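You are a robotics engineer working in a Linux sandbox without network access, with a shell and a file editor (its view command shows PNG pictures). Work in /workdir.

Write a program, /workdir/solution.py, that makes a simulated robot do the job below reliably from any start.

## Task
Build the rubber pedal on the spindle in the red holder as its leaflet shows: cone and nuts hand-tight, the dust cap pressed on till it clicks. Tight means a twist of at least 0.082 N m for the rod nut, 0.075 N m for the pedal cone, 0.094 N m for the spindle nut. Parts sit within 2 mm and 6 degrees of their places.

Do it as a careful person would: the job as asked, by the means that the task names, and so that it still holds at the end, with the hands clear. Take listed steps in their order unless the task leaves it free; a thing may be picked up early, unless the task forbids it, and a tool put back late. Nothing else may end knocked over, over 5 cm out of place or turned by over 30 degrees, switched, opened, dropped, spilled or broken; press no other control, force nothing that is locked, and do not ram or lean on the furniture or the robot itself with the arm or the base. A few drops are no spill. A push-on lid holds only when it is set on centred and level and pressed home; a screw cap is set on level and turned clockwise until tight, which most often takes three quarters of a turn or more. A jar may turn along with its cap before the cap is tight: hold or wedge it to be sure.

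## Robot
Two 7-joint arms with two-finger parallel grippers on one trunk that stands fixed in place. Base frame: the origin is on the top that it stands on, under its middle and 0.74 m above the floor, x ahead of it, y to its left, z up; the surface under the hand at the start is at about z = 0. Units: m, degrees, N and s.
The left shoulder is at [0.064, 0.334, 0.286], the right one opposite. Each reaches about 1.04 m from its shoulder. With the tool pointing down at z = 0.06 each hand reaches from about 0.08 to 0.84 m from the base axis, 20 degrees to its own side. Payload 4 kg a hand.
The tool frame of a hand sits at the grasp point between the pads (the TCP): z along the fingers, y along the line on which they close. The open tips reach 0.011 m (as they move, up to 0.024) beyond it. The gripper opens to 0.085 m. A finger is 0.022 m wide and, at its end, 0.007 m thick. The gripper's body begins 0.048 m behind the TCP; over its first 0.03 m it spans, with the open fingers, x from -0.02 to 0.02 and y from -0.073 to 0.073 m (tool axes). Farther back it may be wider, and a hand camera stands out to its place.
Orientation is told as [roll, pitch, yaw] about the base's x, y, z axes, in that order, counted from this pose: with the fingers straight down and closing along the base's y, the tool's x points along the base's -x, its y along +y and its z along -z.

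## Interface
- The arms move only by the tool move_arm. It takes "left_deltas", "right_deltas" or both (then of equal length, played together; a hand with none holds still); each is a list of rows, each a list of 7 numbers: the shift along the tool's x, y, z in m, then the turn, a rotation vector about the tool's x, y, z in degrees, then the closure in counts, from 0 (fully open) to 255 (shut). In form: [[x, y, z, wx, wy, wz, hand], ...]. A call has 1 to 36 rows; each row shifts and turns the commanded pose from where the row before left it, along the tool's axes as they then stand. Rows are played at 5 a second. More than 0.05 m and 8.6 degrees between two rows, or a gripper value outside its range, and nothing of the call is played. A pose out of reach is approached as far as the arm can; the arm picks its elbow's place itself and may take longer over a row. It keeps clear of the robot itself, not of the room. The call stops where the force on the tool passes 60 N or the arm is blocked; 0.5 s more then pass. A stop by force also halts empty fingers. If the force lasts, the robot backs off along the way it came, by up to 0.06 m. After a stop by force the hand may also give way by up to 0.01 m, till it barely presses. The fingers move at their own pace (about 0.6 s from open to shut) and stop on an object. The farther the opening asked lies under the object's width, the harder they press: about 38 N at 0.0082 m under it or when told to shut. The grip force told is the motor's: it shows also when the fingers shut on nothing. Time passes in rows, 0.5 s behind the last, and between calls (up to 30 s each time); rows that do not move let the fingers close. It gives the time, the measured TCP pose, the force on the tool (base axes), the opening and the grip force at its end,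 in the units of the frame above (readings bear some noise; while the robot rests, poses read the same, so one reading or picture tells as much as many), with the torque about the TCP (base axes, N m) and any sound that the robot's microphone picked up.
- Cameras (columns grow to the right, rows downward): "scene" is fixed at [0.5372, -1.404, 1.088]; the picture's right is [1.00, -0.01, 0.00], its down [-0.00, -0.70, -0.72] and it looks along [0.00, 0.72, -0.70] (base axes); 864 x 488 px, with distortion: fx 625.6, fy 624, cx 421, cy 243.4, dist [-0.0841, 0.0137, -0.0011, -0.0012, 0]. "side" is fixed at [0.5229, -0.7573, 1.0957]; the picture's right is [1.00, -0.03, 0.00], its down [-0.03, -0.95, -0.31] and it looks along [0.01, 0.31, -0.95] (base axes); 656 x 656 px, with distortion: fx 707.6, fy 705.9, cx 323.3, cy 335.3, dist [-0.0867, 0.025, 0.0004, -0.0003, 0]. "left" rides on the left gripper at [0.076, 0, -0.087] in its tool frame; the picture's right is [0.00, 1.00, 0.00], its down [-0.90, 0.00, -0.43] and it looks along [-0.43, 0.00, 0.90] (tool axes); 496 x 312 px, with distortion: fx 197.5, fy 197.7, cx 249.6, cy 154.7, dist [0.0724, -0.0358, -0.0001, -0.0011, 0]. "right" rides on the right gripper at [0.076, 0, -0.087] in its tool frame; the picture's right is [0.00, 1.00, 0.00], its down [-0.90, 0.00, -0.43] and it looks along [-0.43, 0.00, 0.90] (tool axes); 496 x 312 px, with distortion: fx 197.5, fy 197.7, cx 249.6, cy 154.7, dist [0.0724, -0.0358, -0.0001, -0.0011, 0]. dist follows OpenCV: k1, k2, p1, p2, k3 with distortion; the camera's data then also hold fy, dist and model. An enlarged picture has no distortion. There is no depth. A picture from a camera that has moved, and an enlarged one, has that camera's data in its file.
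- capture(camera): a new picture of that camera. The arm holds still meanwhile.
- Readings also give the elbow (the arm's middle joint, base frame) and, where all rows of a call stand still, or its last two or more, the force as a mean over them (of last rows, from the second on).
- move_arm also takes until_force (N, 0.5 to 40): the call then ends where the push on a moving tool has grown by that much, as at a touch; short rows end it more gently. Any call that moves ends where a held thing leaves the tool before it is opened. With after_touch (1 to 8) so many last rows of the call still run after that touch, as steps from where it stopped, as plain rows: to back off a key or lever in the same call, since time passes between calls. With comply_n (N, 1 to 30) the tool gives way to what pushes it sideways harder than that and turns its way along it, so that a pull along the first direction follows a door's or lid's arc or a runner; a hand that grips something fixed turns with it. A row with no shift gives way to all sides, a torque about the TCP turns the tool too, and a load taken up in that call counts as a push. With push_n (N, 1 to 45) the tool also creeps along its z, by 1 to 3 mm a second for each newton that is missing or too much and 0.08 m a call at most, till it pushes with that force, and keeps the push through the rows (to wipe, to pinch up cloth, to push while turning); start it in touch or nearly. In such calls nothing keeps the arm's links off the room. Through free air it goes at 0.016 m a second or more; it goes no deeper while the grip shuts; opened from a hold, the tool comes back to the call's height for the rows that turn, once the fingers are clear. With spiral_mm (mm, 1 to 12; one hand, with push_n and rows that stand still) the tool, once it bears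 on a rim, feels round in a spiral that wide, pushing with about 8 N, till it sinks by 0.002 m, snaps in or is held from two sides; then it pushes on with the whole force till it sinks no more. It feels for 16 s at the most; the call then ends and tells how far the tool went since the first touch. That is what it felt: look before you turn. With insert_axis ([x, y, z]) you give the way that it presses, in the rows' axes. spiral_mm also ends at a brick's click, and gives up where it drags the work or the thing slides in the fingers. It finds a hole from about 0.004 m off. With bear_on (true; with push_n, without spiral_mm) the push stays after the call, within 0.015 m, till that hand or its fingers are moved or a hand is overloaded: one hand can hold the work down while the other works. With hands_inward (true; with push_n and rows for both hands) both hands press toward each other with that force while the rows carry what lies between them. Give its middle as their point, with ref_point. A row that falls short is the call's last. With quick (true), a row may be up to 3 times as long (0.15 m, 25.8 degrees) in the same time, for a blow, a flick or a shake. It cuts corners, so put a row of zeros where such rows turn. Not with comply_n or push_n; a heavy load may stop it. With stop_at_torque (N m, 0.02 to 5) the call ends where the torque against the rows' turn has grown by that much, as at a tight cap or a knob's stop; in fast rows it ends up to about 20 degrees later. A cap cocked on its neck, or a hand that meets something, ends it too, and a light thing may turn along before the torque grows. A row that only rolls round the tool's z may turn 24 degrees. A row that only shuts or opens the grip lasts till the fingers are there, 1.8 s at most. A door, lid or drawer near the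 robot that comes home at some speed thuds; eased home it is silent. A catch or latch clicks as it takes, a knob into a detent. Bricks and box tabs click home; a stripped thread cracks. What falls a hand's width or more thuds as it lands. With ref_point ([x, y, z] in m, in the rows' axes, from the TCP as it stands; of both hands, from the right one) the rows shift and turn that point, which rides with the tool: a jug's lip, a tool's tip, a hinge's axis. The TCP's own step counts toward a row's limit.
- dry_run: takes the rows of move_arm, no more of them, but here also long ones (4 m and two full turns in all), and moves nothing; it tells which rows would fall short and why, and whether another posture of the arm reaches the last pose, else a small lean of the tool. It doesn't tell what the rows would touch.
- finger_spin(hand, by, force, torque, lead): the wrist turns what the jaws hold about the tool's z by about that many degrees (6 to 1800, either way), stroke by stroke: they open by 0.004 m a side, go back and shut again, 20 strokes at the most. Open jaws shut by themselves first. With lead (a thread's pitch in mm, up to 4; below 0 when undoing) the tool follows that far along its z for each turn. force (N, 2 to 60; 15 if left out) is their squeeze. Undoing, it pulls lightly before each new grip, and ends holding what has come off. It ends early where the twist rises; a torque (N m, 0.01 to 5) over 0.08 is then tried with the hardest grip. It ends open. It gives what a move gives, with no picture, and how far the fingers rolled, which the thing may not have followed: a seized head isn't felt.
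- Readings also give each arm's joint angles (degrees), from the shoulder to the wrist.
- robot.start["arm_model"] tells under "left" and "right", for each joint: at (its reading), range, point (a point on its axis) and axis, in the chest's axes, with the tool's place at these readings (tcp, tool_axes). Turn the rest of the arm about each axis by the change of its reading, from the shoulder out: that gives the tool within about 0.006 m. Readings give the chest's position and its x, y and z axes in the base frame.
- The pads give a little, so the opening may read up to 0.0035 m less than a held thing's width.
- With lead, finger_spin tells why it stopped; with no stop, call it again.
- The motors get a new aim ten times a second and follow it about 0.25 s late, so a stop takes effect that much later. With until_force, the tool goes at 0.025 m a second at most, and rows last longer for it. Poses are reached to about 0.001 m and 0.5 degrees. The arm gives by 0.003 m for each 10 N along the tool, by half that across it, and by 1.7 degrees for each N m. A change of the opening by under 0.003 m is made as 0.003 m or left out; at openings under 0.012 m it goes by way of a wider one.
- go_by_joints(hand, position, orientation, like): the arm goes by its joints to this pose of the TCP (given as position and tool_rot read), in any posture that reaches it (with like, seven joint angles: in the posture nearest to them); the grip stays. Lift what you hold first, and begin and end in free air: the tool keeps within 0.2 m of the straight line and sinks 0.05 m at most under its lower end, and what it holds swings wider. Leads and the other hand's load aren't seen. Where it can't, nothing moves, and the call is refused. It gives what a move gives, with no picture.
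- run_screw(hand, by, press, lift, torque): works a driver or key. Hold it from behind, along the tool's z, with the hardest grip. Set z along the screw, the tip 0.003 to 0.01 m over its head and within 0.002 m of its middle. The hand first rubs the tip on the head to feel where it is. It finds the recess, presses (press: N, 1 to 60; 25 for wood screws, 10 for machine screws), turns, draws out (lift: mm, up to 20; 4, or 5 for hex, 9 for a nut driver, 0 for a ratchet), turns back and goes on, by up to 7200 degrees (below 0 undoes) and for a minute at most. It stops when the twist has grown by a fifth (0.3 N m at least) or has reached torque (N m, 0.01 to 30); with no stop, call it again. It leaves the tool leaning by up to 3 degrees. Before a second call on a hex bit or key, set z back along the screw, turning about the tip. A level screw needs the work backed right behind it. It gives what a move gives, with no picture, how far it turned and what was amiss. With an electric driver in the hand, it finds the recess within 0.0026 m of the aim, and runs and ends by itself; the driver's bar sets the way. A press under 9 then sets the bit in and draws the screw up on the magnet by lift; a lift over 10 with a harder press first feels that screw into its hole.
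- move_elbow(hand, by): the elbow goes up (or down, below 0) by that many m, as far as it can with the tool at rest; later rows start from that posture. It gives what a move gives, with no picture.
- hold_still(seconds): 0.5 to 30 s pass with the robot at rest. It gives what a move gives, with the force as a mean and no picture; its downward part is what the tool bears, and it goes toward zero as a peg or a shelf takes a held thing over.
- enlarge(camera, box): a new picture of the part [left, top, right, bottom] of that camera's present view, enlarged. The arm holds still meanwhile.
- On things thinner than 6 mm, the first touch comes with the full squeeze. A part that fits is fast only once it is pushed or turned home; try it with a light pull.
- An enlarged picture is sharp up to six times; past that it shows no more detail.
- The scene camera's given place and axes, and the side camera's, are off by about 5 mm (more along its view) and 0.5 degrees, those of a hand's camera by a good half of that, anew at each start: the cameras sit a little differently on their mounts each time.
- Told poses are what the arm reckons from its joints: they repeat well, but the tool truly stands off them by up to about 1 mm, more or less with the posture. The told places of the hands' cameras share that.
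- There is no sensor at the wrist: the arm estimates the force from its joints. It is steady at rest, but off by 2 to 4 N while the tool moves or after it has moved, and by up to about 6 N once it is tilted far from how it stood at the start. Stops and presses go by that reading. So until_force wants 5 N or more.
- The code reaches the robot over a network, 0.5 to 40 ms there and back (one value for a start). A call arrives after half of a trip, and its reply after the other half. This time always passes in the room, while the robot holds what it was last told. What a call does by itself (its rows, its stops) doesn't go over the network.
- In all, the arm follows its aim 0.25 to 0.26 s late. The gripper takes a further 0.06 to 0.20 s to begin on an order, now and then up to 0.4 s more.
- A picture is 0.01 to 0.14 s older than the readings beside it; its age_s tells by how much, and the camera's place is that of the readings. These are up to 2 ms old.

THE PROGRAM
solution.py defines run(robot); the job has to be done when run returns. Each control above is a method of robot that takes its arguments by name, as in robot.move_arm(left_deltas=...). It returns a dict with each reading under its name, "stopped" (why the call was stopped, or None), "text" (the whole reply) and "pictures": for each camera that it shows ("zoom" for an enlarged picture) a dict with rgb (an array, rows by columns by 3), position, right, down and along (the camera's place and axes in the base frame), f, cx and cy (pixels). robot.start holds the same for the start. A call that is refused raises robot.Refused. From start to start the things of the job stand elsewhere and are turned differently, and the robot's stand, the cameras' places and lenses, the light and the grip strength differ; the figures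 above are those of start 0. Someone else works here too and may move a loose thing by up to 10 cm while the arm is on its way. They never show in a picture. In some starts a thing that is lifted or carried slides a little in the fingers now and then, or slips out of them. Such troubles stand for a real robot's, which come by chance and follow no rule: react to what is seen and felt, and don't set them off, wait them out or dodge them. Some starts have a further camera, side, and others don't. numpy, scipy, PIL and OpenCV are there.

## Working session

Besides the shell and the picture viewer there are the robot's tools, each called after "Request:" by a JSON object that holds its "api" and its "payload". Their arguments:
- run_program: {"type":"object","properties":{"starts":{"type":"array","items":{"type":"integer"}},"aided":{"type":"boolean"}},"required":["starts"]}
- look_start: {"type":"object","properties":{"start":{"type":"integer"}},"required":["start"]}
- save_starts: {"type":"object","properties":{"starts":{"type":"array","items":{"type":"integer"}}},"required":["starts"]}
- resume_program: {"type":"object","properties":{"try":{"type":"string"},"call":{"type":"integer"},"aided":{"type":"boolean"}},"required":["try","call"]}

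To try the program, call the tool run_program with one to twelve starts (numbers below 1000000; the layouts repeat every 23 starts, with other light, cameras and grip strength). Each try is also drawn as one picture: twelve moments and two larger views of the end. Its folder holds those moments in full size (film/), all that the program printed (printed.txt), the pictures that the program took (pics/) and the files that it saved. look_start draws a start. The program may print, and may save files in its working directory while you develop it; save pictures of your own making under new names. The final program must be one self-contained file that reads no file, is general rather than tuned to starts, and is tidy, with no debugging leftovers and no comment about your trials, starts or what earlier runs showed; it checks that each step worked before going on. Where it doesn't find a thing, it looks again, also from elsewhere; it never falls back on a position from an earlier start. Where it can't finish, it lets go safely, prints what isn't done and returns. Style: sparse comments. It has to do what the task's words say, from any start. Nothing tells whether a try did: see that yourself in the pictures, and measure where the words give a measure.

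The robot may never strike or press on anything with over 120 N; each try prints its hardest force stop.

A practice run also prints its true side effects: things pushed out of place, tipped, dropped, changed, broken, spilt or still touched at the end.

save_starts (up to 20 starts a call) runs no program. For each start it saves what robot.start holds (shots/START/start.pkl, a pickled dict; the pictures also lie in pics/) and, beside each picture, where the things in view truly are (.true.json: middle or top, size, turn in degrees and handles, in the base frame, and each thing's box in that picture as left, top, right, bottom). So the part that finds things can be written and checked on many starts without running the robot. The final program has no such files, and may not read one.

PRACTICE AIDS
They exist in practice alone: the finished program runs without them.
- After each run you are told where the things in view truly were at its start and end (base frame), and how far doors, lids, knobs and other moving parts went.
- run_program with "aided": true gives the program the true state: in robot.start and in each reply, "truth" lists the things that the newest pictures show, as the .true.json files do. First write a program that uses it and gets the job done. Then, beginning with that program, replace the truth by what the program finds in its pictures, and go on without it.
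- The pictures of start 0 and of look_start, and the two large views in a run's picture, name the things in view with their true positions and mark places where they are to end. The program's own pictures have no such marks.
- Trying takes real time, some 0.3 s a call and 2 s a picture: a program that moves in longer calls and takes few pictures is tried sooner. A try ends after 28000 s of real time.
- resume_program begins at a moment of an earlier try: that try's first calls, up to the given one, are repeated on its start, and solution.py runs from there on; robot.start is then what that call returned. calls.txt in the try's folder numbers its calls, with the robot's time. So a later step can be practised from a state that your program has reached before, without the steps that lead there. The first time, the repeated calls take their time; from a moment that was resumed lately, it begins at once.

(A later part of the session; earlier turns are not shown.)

Request:
{"api": "run_program", "payload": {"starts": [20,21,22,69,70,71,72,73,74,75,76,77], "aided": false}}

```text
start 20: the program ran to its end; ended at 1651 s after 745 calls; force stops 0; side effects: none; picture: runs/040_start20/film.png
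truly, at the start (base frame, m): dust seal middle [0.487, -0.246, 0.021], turned -51.0 degrees; pedal ball race middle [0.513, -0.279, 0.021], turned -51.0 degrees; inner plate middle [0.723, -0.425, 0.043], turned -124.0 degrees; pedal barrel middle [0.563, -0.2, 0.033], turned -87.0 degrees; tread block middle [0.557, -0.14, 0.033], turned 159.0 degrees; tread block middle [0.452, -0.4, 0.033], turned 63.0 degrees; pedal reflector middle [0.762, -0.31, 0.031], turned -56.0 degrees; pedal reflector middle [0.79, -0.352, 0.031], turned -56.0 degrees; outer plate middle [0.949, -0.424, 0.014], turned -24.0 degrees; race cup middle [0.618, -0.458, 0.005], turned 104.0 degrees; pedal ball race middle [0.539, -0.311, 0.021], turned -51.0 degrees; brass washer middle [0.566, -0.344, 0.02], turned -51.0 degrees; rod nut middle [0.77, -0.513, 0.004], turned 32.0 degrees; rod nut middle [0.546, -0.407, 0.004], turned 63.0 degrees; pedal cone middle [0.846, -0.597, 0.007], turned -45.0 degrees; spindle nut middle [0.601, -0.386, 0.004], turned 13.0 degrees
truly, at the end (base frame, m): dust seal middle [0.658, -0.318, 0.032], turned -48.0 degrees; pedal ball race middle [0.658, -0.318, 0.036], turned -155.0 degrees; inner plate middle [0.658, -0.318, 0.077], turned -46.0 degrees; pedal barrel middle [0.658, -0.318, 0.074], turned -121.0 degrees; tread block middle [0.637, -0.297, 0.074], turned 133.0 degrees; tread block middle [0.678, -0.339, 0.074], turned -47.0 degrees; pedal reflector middle [0.683, -0.344, 0.081], turned -47.0 degrees; pedal reflector middle [0.632, -0.292, 0.081], turned -47.0 degrees; outer plate middle [0.658, -0.318, 0.108], turned -46.0 degrees; race cup middle [0.658, -0.318, 0.112], turned 105.0 degrees; pedal ball race middle [0.658, -0.318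, 0.114], turned -60.0 degrees; brass washer middle [0.658, -0.318, 0.129], turned -51.0 degrees; rod nut middle [0.637, -0.297, 0.114], turned -22.0 degrees; rod nut middle [0.678, -0.339, 0.114], turned 24.0 degrees; pedal cone middle [0.658, -0.318, 0.121], turned -30.0 degrees; spindle nut middle [0.658, -0.318, 0.133], turned -12.0 degrees
ALL DONE

start 21: the program ran to its end; ended at 1762 s after 799 calls; force stops 0; side effects: none; picture: runs/040_start21/film.png
truly, at the start (base frame, m): dust seal middle [0.341, -0.262, 0.021], turned -39.0 degrees; pedal ball race middle [0.374, -0.288, 0.021], turned -39.0 degrees; inner plate middle [0.654, -0.188, 0.043], turned 48.0 degrees; pedal barrel middle [0.681, -0.231, 0.033], turned -42.0 degrees; tread block middle [0.582, -0.473, 0.033], turned 11.0 degrees; tread block middle [0.51, -0.195, 0.033], turned -73.0 degrees; pedal reflector middle [0.721, -0.404, 0.031], turned -24.0 degrees; pedal reflector middle [0.767, -0.424, 0.031], turned -24.0 degrees; outer plate middle [0.862, -0.402, 0.014], turned -77.0 degrees; race cup middle [0.753, -0.599, 0.005], turned -92.0 degrees; pedal ball race middle [0.406, -0.315, 0.021], turned -39.0 degrees; brass washer middle [0.439, -0.341, 0.02], turned -39.0 degrees; rod nut middle [0.899, -0.492, 0.004], turned -129.0 degrees; rod nut middle [0.644, -0.396, 0.004], turned -61.0 degrees; pedal cone middle [0.499, -0.303, 0.007], turned -108.0 degrees; spindle nut middle [0.762, -0.337, 0.004], turned 98.0 degrees
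truly, at the end (base frame, m): dust seal middle [0.658, -0.318, 0.032], turned 157.0 degrees; pedal ball race middle [0.658, -0.318, 0.036], turned 66.0 degrees; inner plate middle [0.658, -0.318, 0.077], turned 134.0 degrees; pedal barrel middle [0.658, -0.318, 0.074], turned -58.0 degrees; tread block middle [0.638, -0.297, 0.074], turned 133.0 degrees; tread block middle [0.678, -0.339, 0.074], turned -47.0 degrees; pedal reflector middle [0.683, -0.344, 0.081], turned -47.0 degrees; pedal reflector middle [0.632, -0.291, 0.081], turned -47.0 degrees; outer plate middle [0.658, -0.318, 0.108], turned -47.0 degrees; race cup middle [0.658, -0.318, 0.112], turned -78.0 degrees; pedal ball race middle [0.658, -0.318, 0.114], turned -45.0 degrees; brass washer middle [0.658, -0.318, 0.129], turned -47.0 degrees; rod nut middle [0.638, -0.297, 0.114], turned 152.0 degrees; rod nut middle [0.678, -0.339, 0.114], turned -147.0 degrees; pedal cone middle [0.658, -0.318, 0.121], turned -109.0 degrees; spindle nut middle [0.658, -0.318, 0.133], turned 99.0 degrees
TROUBLE 9 the rod nut does not come tight
TROUBLE 10 the rod nut has been moved
ALL DONE

start 22: the program ran to its end; ended at 1805 s after 824 calls; force stops 0; side effects: none; picture: runs/040_start22/film.png
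truly, at the start (base frame, m): dust seal middle [0.338, -0.243, 0.021], turned -38.0 degrees; pedal ball race middle [0.371, -0.27, 0.021], turned -38.0 degrees; inner plate middle [0.45, -0.12, 0.043], turned -114.0 degrees; pedal barrel middle [0.688, -0.425, 0.033], turned -177.0 degrees; tread block middle [0.572, -0.193, 0.033], turned 163.0 degrees; tread block middle [0.571, -0.499, 0.033], turned -83.0 degrees; pedal reflector middle [0.729, -0.461, 0.031], turned -45.0 degrees; pedal reflector middle [0.764, -0.496, 0.031], turned -45.0 degrees; outer plate middle [0.905, -0.444, 0.014], turned -47.0 degrees; race cup middle [0.836, -0.451, 0.005], turned -138.0 degrees; pedal ball race middle [0.404, -0.296, 0.021], turned -38.0 degrees; brass washer middle [0.437, -0.322, 0.02], turned -38.0 degrees; rod nut middle [0.446, -0.382, 0.004], turned 16.0 degrees; rod nut middle [0.644, -0.474, 0.004], turned -122.0 degrees; pedal cone middle [0.788, -0.339, 0.007], turned 98.0 degrees; spindle nut middle [0.668, -0.56, 0.004], turned 124.0 degrees
truly, at the end (base frame, m): dust seal middle [0.658, -0.318, 0.032], turned 0.0 degrees; pedal ball race middle [0.658, -0.318, 0.036], turned 57.0 degrees; inner plate middle [0.658, -0.318, 0.077], turned -46.0 degrees; pedal barrel middle [0.658, -0.318, 0.074], turned 180.0 degrees; tread block middle [0.678, -0.339, 0.074], turned -48.0 degrees; tread block middle [0.638, -0.297, 0.074], turned 132.0 degrees; pedal reflector middle [0.683, -0.345, 0.081], turned -48.0 degrees; pedal reflector middle [0.633, -0.291, 0.081], turned -49.0 degrees; outer plate middle [0.658, -0.318, 0.108], turned -46.0 degrees; race cup middle [0.658, -0.318, 0.112], turned -167.0 degrees; pedal ball race middle [0.658, -0.318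, 0.114], turned -43.0 degrees; brass washer middle [0.657, -0.318, 0.129], turned -53.0 degrees; rod nut middle [0.678, -0.339, 0.114], turned 24.0 degrees; rod nut middle [0.638, -0.297, 0.114], turned -162.0 degrees; pedal cone middle [0.658, -0.318, 0.121], turned 99.0 degrees; spindle nut middle [0.658, -0.318, 0.133], turned 72.0 degrees
TROUBLE 5 a move was stopped: stopped in row 19 (right hand): the held thing left the tool; the commanded pose is now th
ALL DONE

start 69: the program ran to its end; ended at 1693 s after 751 calls; force stops 0; side effects: none; picture: runs/040_start69/film.png
truly, at the start (base frame, m): dust seal middle [0.404, -0.333, 0.021], turned -36.0 degrees; pedal ball race middle [0.438, -0.358, 0.021], turned -36.0 degrees; inner plate middle [0.521, -0.26, 0.043], turned -55.0 degrees; pedal barrel middle [0.567, -0.233, 0.033], turned -3.0 degrees; tread block middle [0.587, -0.174, 0.033], turned 4.0 degrees; tread block middle [0.635, -0.262, 0.033], turned 73.0 degrees; pedal reflector middle [0.748, -0.331, 0.031], turned -46.0 degrees; pedal reflector middle [0.783, -0.366, 0.031], turned -46.0 degrees; outer plate middle [0.863, -0.455, 0.014], turned -45.0 degrees; race cup middle [0.703, -0.356, 0.005], turned -46.0 degrees; pedal ball race middle [0.472, -0.382, 0.021], turned -36.0 degrees; brass washer middle [0.506, -0.407, 0.02], turned -36.0 degrees; rod nut middle [0.488, -0.534, 0.004], turned 63.0 degrees; rod nut middle [0.842, -0.503, 0.004], turned 98.0 degrees; pedal cone middle [0.836, -0.632, 0.007], turned -120.0 degrees; spindle nut middle [0.74, -0.51, 0.004], turned -163.0 degrees
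truly, at the end (base frame, m): dust seal middle [0.658, -0.389, 0.032], turned 5.0 degrees; pedal ball race middle [0.658, -0.389, 0.036], turned 62.0 degrees; inner plate middle [0.658, -0.389, 0.077], turned -44.0 degrees; pedal barrel middle [0.658, -0.389, 0.074], turned -16.0 degrees; tread block middle [0.679, -0.409, 0.074], turned -45.0 degrees; tread block middle [0.636, -0.368, 0.074], turned 134.0 degrees; pedal reflector middle [0.685, -0.414, 0.081], turned -45.0 degrees; pedal reflector middle [0.631, -0.364, 0.081], turned -46.0 degrees; outer plate middle [0.658, -0.389, 0.108], turned -44.0 degrees; race cup middle [0.658, -0.389, 0.112], turned 74.0 degrees; pedal ball race middle [0.658, -0.389, 0.114], turned -27.0 degrees; brass washer middle [0.658, -0.389, 0.128], turned -35.0 degrees; rod nut middle [0.679, -0.409, 0.114], turned 20.0 degrees; rod nut middle [0.637, -0.369, 0.114], turned 75.0 degrees; pedal cone middle [0.658, -0.389, 0.121], turned -105.0 degrees; spindle nut middle [0.658, -0.389, 0.133], turned 113.0 degrees
ALL DONE

start 70: the program ran to its end; ended at 1639 s after 737 calls; force stops 0; side effects: none; picture: runs/040_start70/film.png
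truly, at the start (base frame, m): dust seal middle [0.433, -0.249, 0.021], turned -61.0 degrees; pedal ball race middle [0.453, -0.285, 0.021], turned -61.0 degrees; inner plate middle [0.554, -0.396, 0.043], turned -134.0 degrees; pedal barrel middle [0.52, -0.225, 0.033], turned 160.0 degrees; tread block middle [0.476, -0.123, 0.033], turned -42.0 degrees; tread block middle [0.525, -0.008, 0.033], turned -139.0 degrees; pedal reflector middle [0.784, -0.333, 0.031], turned -35.0 degrees; pedal reflector middle [0.825, -0.361, 0.031], turned -35.0 degrees; outer plate middle [0.921, -0.482, 0.014], turned -54.0 degrees; race cup middle [0.669, -0.439, 0.005], turned 24.0 degrees; pedal ball race middle [0.473, -0.322, 0.021], turned -61.0 degrees; brass washer middle [0.493, -0.359, 0.02], turned -61.0 degrees; rod nut middle [0.733, -0.394, 0.004], turned -49.0 degrees; rod nut middle [0.592, -0.214, 0.004], turned -95.0 degrees; pedal cone middle [0.656, -0.193, 0.007], turned -68.0 degrees; spindle nut middle [0.709, -0.67, 0.004], turned -121.0 degrees
truly, at the end (base frame, m): dust seal middle [0.658, -0.318, 0.032], turned 171.0 degrees; pedal ball race middle [0.658, -0.318, 0.036], turned 31.0 degrees; inner plate middle [0.658, -0.318, 0.077], turned -44.0 degrees; pedal barrel middle [0.658, -0.318, 0.074], turned 133.0 degrees; tread block middle [0.679, -0.338, 0.074], turned -45.0 degrees; tread block middle [0.636, -0.298, 0.074], turned 135.0 degrees; pedal reflector middle [0.684, -0.343, 0.081], turned -45.0 degrees; pedal reflector middle [0.631, -0.293, 0.081], turned -45.0 degrees; outer plate middle [0.658, -0.318, 0.108], turned -44.0 degrees; race cup middle [0.658, -0.318, 0.112], turned 23.0 degrees; pedal ball race middle [0.658,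 -0.318, 0.114], turned -62.0 degrees; brass washer middle [0.658, -0.319, 0.129], turned -67.0 degrees; rod nut middle [0.637, -0.298, 0.114], turned -44.0 degrees; rod nut middle [0.679, -0.338, 0.114], turned -165.0 degrees; pedal cone middle [0.658, -0.318, 0.121], turned -82.0 degrees; spindle nut middle [0.658, -0.318, 0.133], turned 176.0 degrees
ALL DONE

start 71: the program ran to its end; ended at 1907 s after 837 calls; force stops 0; side effects: none; picture: runs/040_start71/film.png
truly, at the start (base frame, m): dust seal middle [0.411, -0.263, 0.021], turned -50.0 degrees; pedal ball race middle [0.438, -0.295, 0.021], turned -50.0 degrees; inner plate middle [0.712, -0.455, 0.043], turned 42.0 degrees; pedal barrel middle [0.59, -0.508, 0.033], turned -18.0 degrees; tread block middle [0.533, -0.418, 0.033], turned 98.0 degrees; tread block middle [0.604, -0.115, 0.033], turned 137.0 degrees; pedal reflector middle [0.77, -0.33, 0.031], turned -72.0 degrees; pedal reflector middle [0.785, -0.377, 0.031], turned -72.0 degrees; outer plate middle [0.918, -0.447, 0.014], turned -59.0 degrees; race cup middle [1.012, -0.367, 0.005], turned 37.0 degrees; pedal ball race middle [0.465, -0.327, 0.021], turned -50.0 degrees; brass washer middle [0.492, -0.36, 0.02], turned -50.0 degrees; rod nut middle [0.629, -0.411, 0.004], turned 131.0 degrees; rod nut middle [0.759, -0.531, 0.004], turned 128.0 degrees; pedal cone middle [0.55, -0.18, 0.007], turned 74.0 degrees; spindle nut middle [0.606, -0.549, 0.004], turned -180.0 degrees
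truly, at the end (base frame, m): dust seal middle [0.658, -0.319, 0.032], turned -34.0 degrees; pedal ball race middle [0.658, -0.319, 0.036], turned -7.0 degrees; inner plate middle [0.657, -0.318, 0.077], turned 134.0 degrees; pedal barrel middle [0.658, -0.319, 0.074], turned -4.0 degrees; tread block middle [0.678, -0.339, 0.074], turned -46.0 degrees; tread block middle [0.637, -0.296, 0.074], turned 135.0 degrees; pedal reflector middle [0.683, -0.344, 0.081], turned -46.0 degrees; pedal reflector middle [0.631, -0.291, 0.081], turned -46.0 degrees; outer plate middle [0.657, -0.317, 0.108], turned -46.0 degrees; race cup middle [0.657, -0.318, 0.112], turned -144.0 degrees; pedal ball race middle [0.658, -0.318, 0.114], turned 104.0 degrees; brass washer middle [0.658, -0.318, 0.129], turned -50.0 degrees; rod nut middle [0.677, -0.339, 0.114], turned 80.0 degrees; rod nut middle [0.637, -0.297, 0.114], turned 83.0 degrees; pedal cone middle [0.658, -0.318, 0.121], turned 3.0 degrees; spindle nut middle [0.658, -0.318, 0.133], turned 143.0 degrees
TROUBLE 9 the rod nut does not come tight
tighten False [18.9 18.9 18.9 18.9 18.9 18.9 18.9 18.9 18.9 18.9 18.9] [-0.2  0.4  0.4]
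TROUBLE 13 the cone does not come tight
ALL DONE

start 72: the program ran to its end; ended at 1758 s after 805 calls; force stops 0; side effects: none; picture: runs/040_start72/film.png
truly, at the start (base frame, m): dust seal middle [0.362, -0.256, 0.021], turned -45.0 degrees; pedal ball race middle [0.392, -0.286, 0.021], turned -45.0 degrees; inner plate middle [0.58, -0.245, 0.043], turned -150.0 degrees; pedal barrel middle [0.725, -0.394, 0.033], turned 149.0 degrees; tread block middle [0.575, -0.353, 0.033], turned -53.0 degrees; tread block middle [0.373, -0.174, 0.033], turned 59.0 degrees; pedal reflector middle [0.782, -0.331, 0.031], turned -45.0 degrees; pedal reflector middle [0.817, -0.367, 0.031], turned -45.0 degrees; outer plate middle [0.906, -0.485, 0.014], turned -39.0 degrees; race cup middle [0.524, -0.457, 0.005], turned -112.0 degrees; pedal ball race middle [0.421, -0.315, 0.021], turned -45.0 degrees; brass washer middle [0.451, -0.345, 0.02], turned -45.0 degrees; rod nut middle [0.482, -0.177, 0.004], turned 124.0 degrees; rod nut middle [0.609, -0.136, 0.004], turned 168.0 degrees; pedal cone middle [0.633, -0.538, 0.007], turned -125.0 degrees; spindle nut middle [0.655, -0.205, 0.004], turned 11.0 degrees
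truly, at the end (base frame, m): dust seal middle [0.657, -0.319, 0.032], turned 161.0 degrees; pedal ball race middle [0.658, -0.319, 0.036], turned 12.0 degrees; inner plate middle [0.658, -0.318, 0.077], turned -46.0 degrees; pedal barrel middle [0.658, -0.318, 0.074], turned 148.0 degrees; tread block middle [0.638, -0.297, 0.074], turned 133.0 degrees; tread block middle [0.678, -0.339, 0.074], turned -47.0 degrees; pedal reflector middle [0.684, -0.344, 0.081], turned -48.0 degrees; pedal reflector middle [0.633, -0.291, 0.081], turned -47.0 degrees; outer plate middle [0.658, -0.318, 0.108], turned -47.0 degrees; race cup middle [0.658, -0.318, 0.112], turned -113.0 degrees; pedal ball race middle [0.658, -0.318, 0.114], turned -60.0 degrees; brass washer middle [0.658, -0.318, 0.129], turned -45.0 degrees; rod nut middle [0.678, -0.339, 0.114], turned 33.0 degrees; rod nut middle [0.638, -0.297, 0.114], turned 42.0 degrees; pedal cone middle [0.658, -0.318, 0.121], turned -110.0 degrees; spindle nut middle [0.658, -0.318, 0.133], turned -74.0 degrees
TROUBLE 9 the rod nut does not come tight
tighten False [12. 12. 12. 12. 12. 12. 12. 12. 12. 12. 12.] [ 1.4 -1.   0. ]
TROUBLE 9 the rod nut does not come tight
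ALL DONE

start 73: the program ran to its end; ended at 1684 s after 757 calls; force stops 0; side effects: none; picture: runs/040_start73/film.png
truly, at the start (base frame, m): dust seal middle [0.358, -0.239, 0.021], turned -40.0 degrees; pedal ball race middle [0.39, -0.266, 0.021], turned -40.0 degrees; inner plate middle [0.524, -0.125, 0.043], turned 109.0 degrees; pedal barrel middle [0.599, -0.241, 0.033], turned 49.0 degrees; tread block middle [0.503, -0.274, 0.033], turned -18.0 degrees; tread block middle [0.568, -0.344, 0.033], turned 163.0 degrees; pedal reflector middle [0.72, -0.266, 0.031], turned -49.0 degrees; pedal reflector middle [0.753, -0.304, 0.031], turned -49.0 degrees; outer plate middle [0.842, -0.567, 0.014], turned -10.0 degrees; race cup middle [0.692, -0.563, 0.005], turned -165.0 degrees; pedal ball race middle [0.422, -0.293, 0.021], turned -40.0 degrees; brass washer middle [0.454, -0.32, 0.02], turned -40.0 degrees; rod nut middle [0.515, -0.226, 0.004], turned 110.0 degrees; rod nut middle [0.998, -0.404, 0.004], turned -169.0 degrees; pedal cone middle [0.815, -0.365, 0.007], turned -169.0 degrees; spindle nut middle [0.551, -0.474, 0.004], turned -132.0 degrees
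truly, at the end (base frame, m): dust seal middle [0.658, -0.318, 0.032], turned -22.0 degrees; pedal ball race middle [0.658, -0.318, 0.036], turned 54.0 degrees; inner plate middle [0.658, -0.318, 0.077], turned 134.0 degrees; pedal barrel middle [0.658, -0.318, 0.074], turned 31.0 degrees; tread block middle [0.679, -0.339, 0.074], turned -44.0 degrees; tread block middle [0.637, -0.297, 0.074], turned 135.0 degrees; pedal reflector middle [0.684, -0.344, 0.081], turned -44.0 degrees; pedal reflector middle [0.632, -0.292, 0.081], turned -45.0 degrees; outer plate middle [0.658, -0.318, 0.108], turned -45.0 degrees; race cup middle [0.658, -0.318, 0.112], turned -149.0 degrees; pedal ball race middle [0.658, -0.318, 0.114], turned -45.0 degrees; brass washer middle [0.658, -0.318, 0.129], turned -33.0 degrees; rod nut middle [0.678, -0.339, 0.114], turned 31.0 degrees; rod nut middle [0.637, -0.297, 0.114], turned 106.0 degrees; pedal cone middle [0.658, -0.318, 0.121], turned -170.0 degrees; spindle nut middle [0.658, -0.318, 0.133], turned -129.0 degrees
ALL DONE

start 74: the program ran to its end; ended at 1667 s after 770 calls; force stops 0; side effects: none; picture: runs/040_start74/film.png
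truly, at the start (base frame, m): dust seal middle [0.39, -0.269, 0.021], turned -44.0 degrees; pedal ball race middle [0.421, -0.298, 0.021], turned -44.0 degrees; inner plate middle [0.544, -0.083, 0.043], turned 68.0 degrees; pedal barrel middle [0.555, -0.433, 0.033], turned -150.0 degrees; tread block middle [0.514, -0.298, 0.033], turned -46.0 degrees; tread block middle [0.57, 0.046, 0.033], turned -160.0 degrees; pedal reflector middle [0.771, -0.397, 0.031], turned -43.0 degrees; pedal reflector middle [0.807, -0.431, 0.031], turned -43.0 degrees; outer plate middle [0.858, -0.505, 0.014], turned -49.0 degrees; race cup middle [0.745, -0.34, 0.005], turned -64.0 degrees; pedal ball race middle [0.451, -0.327, 0.021], turned -44.0 degrees; brass washer middle [0.481, -0.357, 0.02], turned -44.0 degrees; rod nut middle [0.686, -0.217, 0.004], turned -97.0 degrees; rod nut middle [0.626, -0.551, 0.004], turned 135.0 degrees; pedal cone middle [0.612, -0.219, 0.007], turned -6.0 degrees; spindle nut middle [0.684, -0.522, 0.004], turned -77.0 degrees
truly, at the end (base frame, m): dust seal middle [0.658, -0.318, 0.032], turned -19.0 degrees; pedal ball race middle [0.658, -0.318, 0.036], turned 71.0 degrees; inner plate middle [0.657, -0.319, 0.077], turned 134.0 degrees; pedal barrel middle [0.658, -0.318, 0.074], turned -146.0 degrees; tread block middle [0.678, -0.34, 0.074], turned -46.0 degrees; tread block middle [0.637, -0.298, 0.074], turned 134.0 degrees; pedal reflector middle [0.683, -0.346, 0.081], turned -46.0 degrees; pedal reflector middle [0.632, -0.293, 0.081], turned -46.0 degrees; outer plate middle [0.657, -0.319, 0.108], turned -47.0 degrees; race cup middle [0.657, -0.318, 0.112], turned -34.0 degrees; pedal ball race middle [0.657, -0.318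, 0.114], turned -45.0 degrees; brass washer middle [0.658, -0.318, 0.129], turned -35.0 degrees; rod nut middle [0.637, -0.298, 0.114], turned -150.0 degrees; rod nut middle [0.677, -0.34, 0.114], turned 86.0 degrees; pedal cone middle [0.658, -0.318, 0.121], turned 9.0 degrees; spindle nut middle [0.658, -0.318, 0.133], turned -129.0 degrees
TROUBLE 15 the spindle nut does not come tight
ALL DONE

start 75: the program ran to its end; ended at 1768 s after 818 calls; force stops 0; side effects: none; picture: runs/040_start75/film.png
truly, at the start (base frame, m): dust seal middle [0.385, -0.257, 0.021], turned -22.0 degrees; pedal ball race middle [0.424, -0.272, 0.021], turned -22.0 degrees; inner plate middle [0.649, -0.29, 0.043], turned -5.0 degrees; pedal barrel middle [0.632, -0.213, 0.033], turned 135.0 degrees; tread block middle [0.567, -0.21, 0.033], turned -137.0 degrees; tread block middle [0.613, -0.461, 0.033], turned 45.0 degrees; pedal reflector middle [0.768, -0.45, 0.031], turned -40.0 degrees; pedal reflector middle [0.807, -0.482, 0.031], turned -40.0 degrees; outer plate middle [0.903, -0.532, 0.014], turned -46.0 degrees; race cup middle [0.819, -0.6, 0.005], turned -12.0 degrees; pedal ball race middle [0.463, -0.288, 0.021], turned -22.0 degrees; brass washer middle [0.501, -0.304, 0.02], turned -22.0 degrees; rod nut middle [0.412, -0.437, 0.004], turned -142.0 degrees; rod nut middle [0.735, -0.345, 0.004], turned 33.0 degrees; pedal cone middle [0.721, -0.505, 0.007], turned -132.0 degrees; spindle nut middle [0.571, -0.423, 0.004], turned -136.0 degrees
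truly, at the end (base frame, m): dust seal middle [0.658, -0.389, 0.032], turned -167.0 degrees; pedal ball race middle [0.658, -0.389, 0.036], turned 55.0 degrees; inner plate middle [0.657, -0.389, 0.077], turned -46.0 degrees; pedal barrel middle [0.658, -0.389, 0.074], turned 120.0 degrees; tread block middle [0.677, -0.41, 0.074], turned -46.0 degrees; tread block middle [0.637, -0.367, 0.074], turned 135.0 degrees; pedal reflector middle [0.682, -0.416, 0.081], turned -46.0 degrees; pedal reflector middle [0.631, -0.362, 0.081], turned -45.0 degrees; outer plate middle [0.657, -0.388, 0.109], turned -46.0 degrees; race cup middle [0.657, -0.389, 0.112], turned 3.0 degrees; pedal ball race middle [0.657, -0.389, 0.114], turned -28.0 degrees; brass washer middle [0.658, -0.389, 0.129], turned -35.0 degrees; rod nut middle [0.677, -0.41, 0.114], turned 156.0 degrees; rod nut middle [0.637, -0.368, 0.114], turned -30.0 degrees; pedal cone middle [0.658, -0.389, 0.121], turned -117.0 degrees; spindle nut middle [0.658, -0.389, 0.133], turned 72.0 degrees
TROUBLE 9 the rod nut has been moved
ALL DONE

start 76: the program ran to its end; ended at 1859 s after 837 calls; force stops 0; side effects: none; picture: runs/040_start76/film.png
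truly, at the start (base frame, m): dust seal middle [0.352, -0.278, 0.021], turned -49.0 degrees; pedal ball race middle [0.38, -0.31, 0.021], turned -49.0 degrees; inner plate middle [0.498, -0.422, 0.043], turned -161.0 degrees; pedal barrel middle [0.483, -0.203, 0.033], turned -26.0 degrees; tread block middle [0.521, -0.117, 0.033], turned 94.0 degrees; tread block middle [0.731, -0.227, 0.033], turned -138.0 degrees; pedal reflector middle [0.746, -0.458, 0.031], turned -10.0 degrees; pedal reflector middle [0.796, -0.467, 0.031], turned -10.0 degrees; outer plate middle [0.951, -0.418, 0.014], turned -54.0 degrees; race cup middle [0.923, -0.514, 0.005], turned -97.0 degrees; pedal ball race middle [0.407, -0.342, 0.021], turned -49.0 degrees; brass washer middle [0.435, -0.374, 0.02], turned -49.0 degrees; rod nut middle [0.788, -0.283, 0.004], turned 113.0 degrees; rod nut middle [0.571, -0.497, 0.004], turned 163.0 degrees; pedal cone middle [0.661, -0.22, 0.007], turned -94.0 degrees; spindle nut middle [0.63, -0.521, 0.004], turned -55.0 degrees
truly, at the end (base frame, m): dust seal middle [0.658, -0.318, 0.032], turned 161.0 degrees; pedal ball race middle [0.658, -0.318, 0.036], turned -169.0 degrees; inner plate middle [0.658, -0.318, 0.077], turned -46.0 degrees; pedal barrel middle [0.657, -0.318, 0.074], turned -57.0 degrees; tread block middle [0.678, -0.34, 0.074], turned -47.0 degrees; tread block middle [0.638, -0.297, 0.074], turned 132.0 degrees; pedal reflector middle [0.683, -0.345, 0.081], turned -47.0 degrees; pedal reflector middle [0.633, -0.291, 0.081], turned -48.0 degrees; outer plate middle [0.658, -0.318, 0.108], turned -47.0 degrees; race cup middle [0.658, -0.318, 0.112], turned -125.0 degrees; pedal ball race middle [0.658,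 -0.318, 0.114], turned -61.0 degrees; brass washer middle [0.658, -0.318, 0.129], turned -51.0 degrees; rod nut middle [0.638, -0.297, 0.114], turned 37.0 degrees; rod nut middle [0.678, -0.339, 0.114], turned 97.0 degrees; pedal cone middle [0.658, -0.318, 0.121], turned -117.0 degrees; spindle nut middle [0.658, -0.318, 0.133], turned -102.0 degrees
TROUBLE 9 the rod nut does not come tight
tighten False [12. 12. 12. 12. 12. 12. 12. 12. 12. 12. 12.] [-0.3 -0.1 -0.6]
TROUBLE 9 the rod nut does not come tight
TROUBLE 13 the cone has been moved
ALL DONE

start 77: the program ran to its end; ended at 1676 s after 740 calls; force stops 0; side effects: none; picture: runs/040_start77/film.png
truly, at the start (base frame, m): dust seal middle [0.48, -0.28, 0.021], turned -79.0 degrees; pedal ball race middle [0.488, -0.321, 0.021], turned -79.0 degrees; inner plate middle [0.702, -0.321, 0.043], turned 106.0 degrees; pedal barrel middle [0.463, -0.203, 0.033], turned 85.0 degrees; tread block middle [0.568, -0.071, 0.033], turned -179.0 degrees; tread block middle [0.295, -0.329, 0.033], turned 98.0 degrees; pedal reflector middle [0.783, -0.402, 0.031], turned -66.0 degrees; pedal reflector middle [0.804, -0.447, 0.031], turned -66.0 degrees; outer plate middle [0.886, -0.508, 0.014], turned -18.0 degrees; race cup middle [0.65, -0.525, 0.005], turned -27.0 degrees; pedal ball race middle [0.496, -0.362, 0.021], turned -79.0 degrees; brass washer middle [0.504, -0.404, 0.02], turned -79.0 degrees; rod nut middle [0.564, -0.576, 0.004], turned -114.0 degrees; rod nut middle [0.948, -0.593, 0.004], turned -63.0 degrees; pedal cone middle [0.67, -0.685, 0.007], turned 36.0 degrees; spindle nut middle [0.721, -0.549, 0.004], turned 23.0 degrees
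truly, at the end (base frame, m): dust seal middle [0.658, -0.389, 0.032], turned -68.0 degrees; pedal ball race middle [0.658, -0.389, 0.036], turned -145.0 degrees; inner plate middle [0.657, -0.389, 0.077], turned 134.0 degrees; pedal barrel middle [0.657, -0.388, 0.074], turned 55.0 degrees; tread block middle [0.637, -0.368, 0.074], turned 134.0 degrees; tread block middle [0.678, -0.411, 0.074], turned -45.0 degrees; pedal reflector middle [0.683, -0.416, 0.081], turned -45.0 degrees; pedal reflector middle [0.632, -0.363, 0.081], turned -46.0 degrees; outer plate middle [0.658, -0.389, 0.108], turned -46.0 degrees; race cup middle [0.657, -0.389, 0.112], turned -12.0 degrees; pedal ball race middle [0.658, -0.389, 0.114], turned -75.0 degrees; brass washer middle [0.657, -0.389, 0.129], turned -80.0 degrees; rod nut middle [0.677, -0.41, 0.114], turned -150.0 degrees; rod nut middle [0.637, -0.368, 0.114], turned -155.0 degrees; pedal cone middle [0.658, -0.389, 0.121], turned 66.0 degrees; spindle nut middle [0.658, -0.389, 0.133], turned -48.0 degrees
ALL DONE
```

```bash
cd /workdir; for s in 20 21 22 69 70 71 72 73 74 75 76 77; do echo "== $s"; grep -hE "press|tighten|TROUBLE|snap|click|crack|thud" runs/040_start$s/log.txt | cut -c1-170; done
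```

```text
== 20
[416] tighten True [11.9 11.9 12.4 12.7 13.5 13.5 12.4 12.7 13.5 13.5 12.4] [-0.8 -0.6 -1.2]
[479] tighten True [12.4 13.2 13.5 13.5 12.4 12.4 13.5 13.5 12.7 12.4 13.5] [-1.9  0.   0. ]
[512] press [-3.4  0.1 14.7] [-0.28  0.1  -0.52] 
[607] tighten True [18.9 18.9 18.9 18.9 18.9 18.9 18.9 18.9 18.9 18.9 18.9] [-1.9  1.5 -0.4]
[695] tighten True [13.2 13.2 13.2 13.5 14.9 14.9 14.  13.2 14.3 14.9 14.3] [-1.5 -0.2 -1.2]
[733] HEARD snap
[733] press [-2.9  0.2 13. ] [ 1.12  0.4  -1.45] snap
== 21
[401] TROUBLE 9 the rod nut does not come tight
[437] tighten True [11.9 12.5 12.5 13.6 13.6 12.8 12.5 13.6 13.6 12.8 12.5] [-0.4 -2.5  0.3]
[448] TROUBLE 10 the rod nut has been moved
[538] tighten True [11.9 12.5 12.8 13.6 13.6 12.8 12.5 13.6 13.6 12.8 12.5] [-0.7 -1.5  1. ]
[571] press [-5.7 -2.7 13.4] [ 0.84  0.09 -0.46] 
[667] tighten True [18.8 18.8 18.8 18.8 18.8 18.8 18.8 18.8 18.8 18.8 18.8] [-0.1 -2.6  0. ]
[755] tighten True [13.3 13.3 13.3 13.3 13.9 14.8 14.8 13.6 13.6 14.8 14.8] [ 1.6 -1.1  0.3]
[788] HEARD snap
== 22
[235] HEARD thud
[235] TROUBLE 5 a move was stopped: stopped in row 19 (right hand): the held thing left the tool; the commanded pose is now th
[491] tighten True [12.  12.  12.  12.7 13.7 13.7 12.3 12.7 13.7 13.7 12.3] [ 0.2 -0.2 -1.4]
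[555] tighten True [12.  12.3 12.7 13.7 13.7 12.7 12.3 13.7 14.1 13.1 12. ] [ 1.3  1.2 -1.5]
[590] press [-4.6  0.7 14.8] [ 0.13  0.1  -0.19] thud
[684] tighten True [18.8 18.8 18.8 18.8 18.8 18.8 18.8 18.8 18.8 18.8 18.8] [ 1.   1.8 -1.7]
[773] tighten True [12.7 13.1 13.1 13.1 13.1 13.1 13.7 14.8 14.8 14.1 13.7] [ 1.5  0.8 -0.7]
[812] HEARD snap
[812] press [-2.4  0.  10.6] [ 1.41 -0.29 -1.21] snap
== 69
[417] tighten True [12.1 12.1 12.1 12.4 13.7 13.7 12.8 12.4 13.7 13.7 13.1] [ 0.2 -1.1 -0.5]
[483] tighten True [12.1 12.1 12.4 12.8 13.7 13.7 12.8 12.4 13.7 13.7 12.8] [ 0.8 -0.1  0.2]
[516] press [-2.8 -0.8 15.7] [ 1.29  0.17 -0.23] 
[606] tighten True [18.7 18.7 18.7 18.7 18.7 18.7 18.7 18.7 18.7 18.7 18.7] [-0.1 -0.1  0.9]
[701] tighten True [12.8 13.1 13.1 13.1 13.1 13.1 13.7 13.7 14.4 14.8 14.4] [ 0.  -1.1 -0.6]
[739] HEARD snap
[739] press [-1.5  0.  14.7] [ 0.52 -0.05 -1.05] snap
== 70
[416] tighten True [11.8 11.8 12.6 12.6 13.7 13.7 13.7 12.6 13.3 13.7 13.7] [ 0.6 -1.   0. ]
[478] tighten True [11.8 11.8 12.6 12.6 13.7 13.7 12.6 12.9 13.7 13.7 12.6] [0.1 0.6 1.1]
[513] press [-3.9 -1.5 14.6] [ 0.15 -0.82 -0.19] 
[604] tighten True [18.9 18.9 18.9 18.9 18.9 18.9 18.9 18.9 18.9 18.9 18.9] [ 0.2 -0.2  0.6]
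[695] tighten True [12.9 12.9 13.3 13.3 13.3 13.3 13.7 13.7 14.8 14.8 14.4] [1.5 0.8 1. ]
[726] HEARD snap
== 71
[402] TROUBLE 9 the rod nut does not come tight
[441] tighten True [12.1 12.1 12.4 12.4 13.6 13.6 12.7 12.1 13.6 13.6 12.7] [0.1 0.  0.2]
[508] tighten True [12.1 12.4 13.3 13.3 13.9 13.3 12.1 13.3 13.9 13.3 12.1] [-0.9  1.6 -0.1]
[545] press [-1.   1.1  2.3] [0.47 0.23 2.42] 
[550] press [-8.3  0.5 26.5] [ 0.17 -0.57  1.92] 
[555] press [-7.7 -1.5 24.8] [ 0.27 -0.77  2.02] 
[652] tighten False [18.9 18.9 18.9 18.9 18.9 18.9 18.9 18.9 18.9 18.9 18.9] [-0.2  0.4  0.4]
[653] TROUBLE 13 the cone does not come tight
[694] tighten True [18.9 18.9 18.9 18.9 18.9 18.9 18.9 18.9 18.9 18.9 18.9] [-0.9  0.1  1.2]
[790] tighten True [12.7 13.3 13.3 13.3 13.3 13.6 14.9 14.9 13.9 13.6 14.9] [1.  1.2 1.2]
[826] HEARD snap
== 72
[403] TROUBLE 9 the rod nut does not come tight
[443] tighten False [12. 12. 12. 12. 12. 12. 12. 12. 12. 12. 12.] [ 1.4 -1.   0. ]
[444] TROUBLE 9 the rod nut does not come tight
[483] tighten True [12.  12.  12.4 13.6 13.6 12.8 12.4 13.6 13.6 12.8 12.4] [ 2.6 -1.2 -0.2]
[543] tighten True [12.  12.4 13.2 13.6 13.6 12.  13.2 13.6 13.6 12.  13.2] [ 1.5 -0.6  1.1]
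[576] press [-0.7 -1.1 15.6] [ 1.03 -0.72  0.07] 
[665] tighten True [18.8 18.8 18.8 18.8 18.8 18.8 18.8 18.8 18.8 18.8 18.8] [ 1.5 -2.   1.4]
[755] tighten True [13.2 13.2 13.2 13.6 14.9 14.9 14.4 13.2 14.4 14.9 14.4] [ 2.2 -0.6  0.6]
[793] HEARD snap
[793] press [-3.2 -2.7 17.3] [ 0.55  0.1  -0.85] snap
== 73
[416] tighten True [12.  12.3 12.3 13.7 14.  13.2 12.  13.2 14.  13.2 12. ] [ 0.7 -1.3  0.1]
[483] tighten True [12.  12.9 13.7 13.7 12.9 12.3 13.7 13.7 13.2 12.  13.7] [-0.2 -2.9 -2.3]
[521] press [-4.6 -1.4 12.2] [ 0.87 -0.02 -0.62] 
[621] tighten True [18.8 18.8 18.8 18.8 18.8 18.8 18.8 18.8 18.8 18.8 18.8] [-1.4 -1.  -1.1]
[713] tighten True [13.2 13.2 13.2 13.7 14.8 14.8 14.  13.7 14.8 14.8 14. ] [-2.6 -1.4 -2. ]
[745] HEARD snap
[745] press [-3.7 -1.2 12.4] [ 0.8   0.12 -0.74] snap
== 74
[417] tighten True [12.  12.  12.  12.7 13.5 13.5 12.5 12.7 13.5 13.5 12.5] [-0.5 -0.3 -0.4]
[480] tighten True [12.5 13.3 13.3 13.5 13.3 12.  13.3 13.5 13.5 12.  13.3] [-1.  -1.1  0.4]
[514] press [-4.8  0.  11.6] [-0.05  0.49 -0.38] 
[610] tighten True [18.7 18.7 18.7 18.7 18.7 18.7 18.7 18.7 18.7 18.7 18.7] [-2.1 -1.2  0.8]
[682] TROUBLE 15 the spindle nut does not come tight
[727] tighten True [13.3 13.3 13.3 13.3 14.3 14.8 14.3 12.7 14.3 14.8 14.8] [-1.7 -1.3  0.5]
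[757] HEARD snap
== 75
[385] TROUBLE 9 the rod nut has been moved
[476] tighten True [12.  12.4 12.4 13.6 13.6 12.8 12.4 13.6 13.6 12.8 12.4] [-0.7 -0.1 -1. ]
[538] tighten True [12.  12.4 12.8 13.6 13.6 12.8 12.  13.6 14.  13.2 12. ] [-0.5 -0.4 -0.3]
[572] press [-3.6  0.6 13.5] [ 1.79 -0.2   2.77] 
[576] press [-5.6  0.2 22.2] [ 1.99 -0.4   2.37] 
[581] press [-6.4 -0.9 23. ] [ 1.69 -0.4   2.37] 
[678] tighten True [18.8 18.8 18.8 18.8 18.8 18.8 18.8 18.8 18.8 18.8 18.8] [ 1.2 -0.1 -1.2]
[775] tighten True [12.8 13.2 13.2 13.2 13.2 13.6 13.6 14.8 14.8 14.  13.6] [ 0.1  0.7 -0.6]
[807] HEARD snap
== 76
[400] TROUBLE 9 the rod nut does not come tight
[436] tighten False [12. 12. 12. 12. 12. 12. 12. 12. 12. 12. 12.] [-0.3 -0.1 -0.6]
[437] TROUBLE 9 the rod nut does not come tight
[474] tighten True [12.  12.5 12.7 13.5 13.5 12.5 12.5 13.5 13.5 12.7 12.5] [ 3.1  1.4 -1. ]
[537] tighten True [12.  12.  12.5 13.5 13.5 12.7 12.5 13.5 13.5 13.3 12.5] [0.3 0.  0.6]
[575] press [-4.6  0.  16.4] [-1.69  0.75 -0.03] 
[617] TROUBLE 13 the cone has been moved
[707] tighten True [18.7 18.7 18.7 18.7 18.7 18.7 18.7 18.7 18.7 18.7 18.7] [2.2 1.5 0.3]
[797] tighten True [12.7 13.3 13.3 13.3 13.3 13.5 14.3 14.8 14.3 13.3 14.3] [ 0.3  0.9 -0.5]
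[826] HEARD snap
== 77
[414] tighten True [11.9 11.9 12.2 13.3 13.6 13.3 11.9 13.3 13.6 13.6 11.9] [3.3 0.7 0.8]
[481] tighten True [11.9 12.2 13.3 13.6 13.6 11.9 12.9 13.6 13.6 12.2 12.9] [ 1.6  2.2 -0.4]
[517] press [-2.9  1.1 17. ] [ 0.4   0.   -0.27] 
[610] tighten True [18.7 18.7 18.7 18.7 18.7 18.7 18.7 18.7 18.7 18.7 18.7] [ 2.   0.5 -0.3]
[694] tighten True [12.9 13.3 13.3 13.3 13.3 13.3 13.6 15.  15.  13.9 13.6] [ 2.5  0.2 -1.3]
[728] HEARD snap
[728] press [ 0.3  1.8 14.2] [ 0.16 -0.33 -1.29] snap
```

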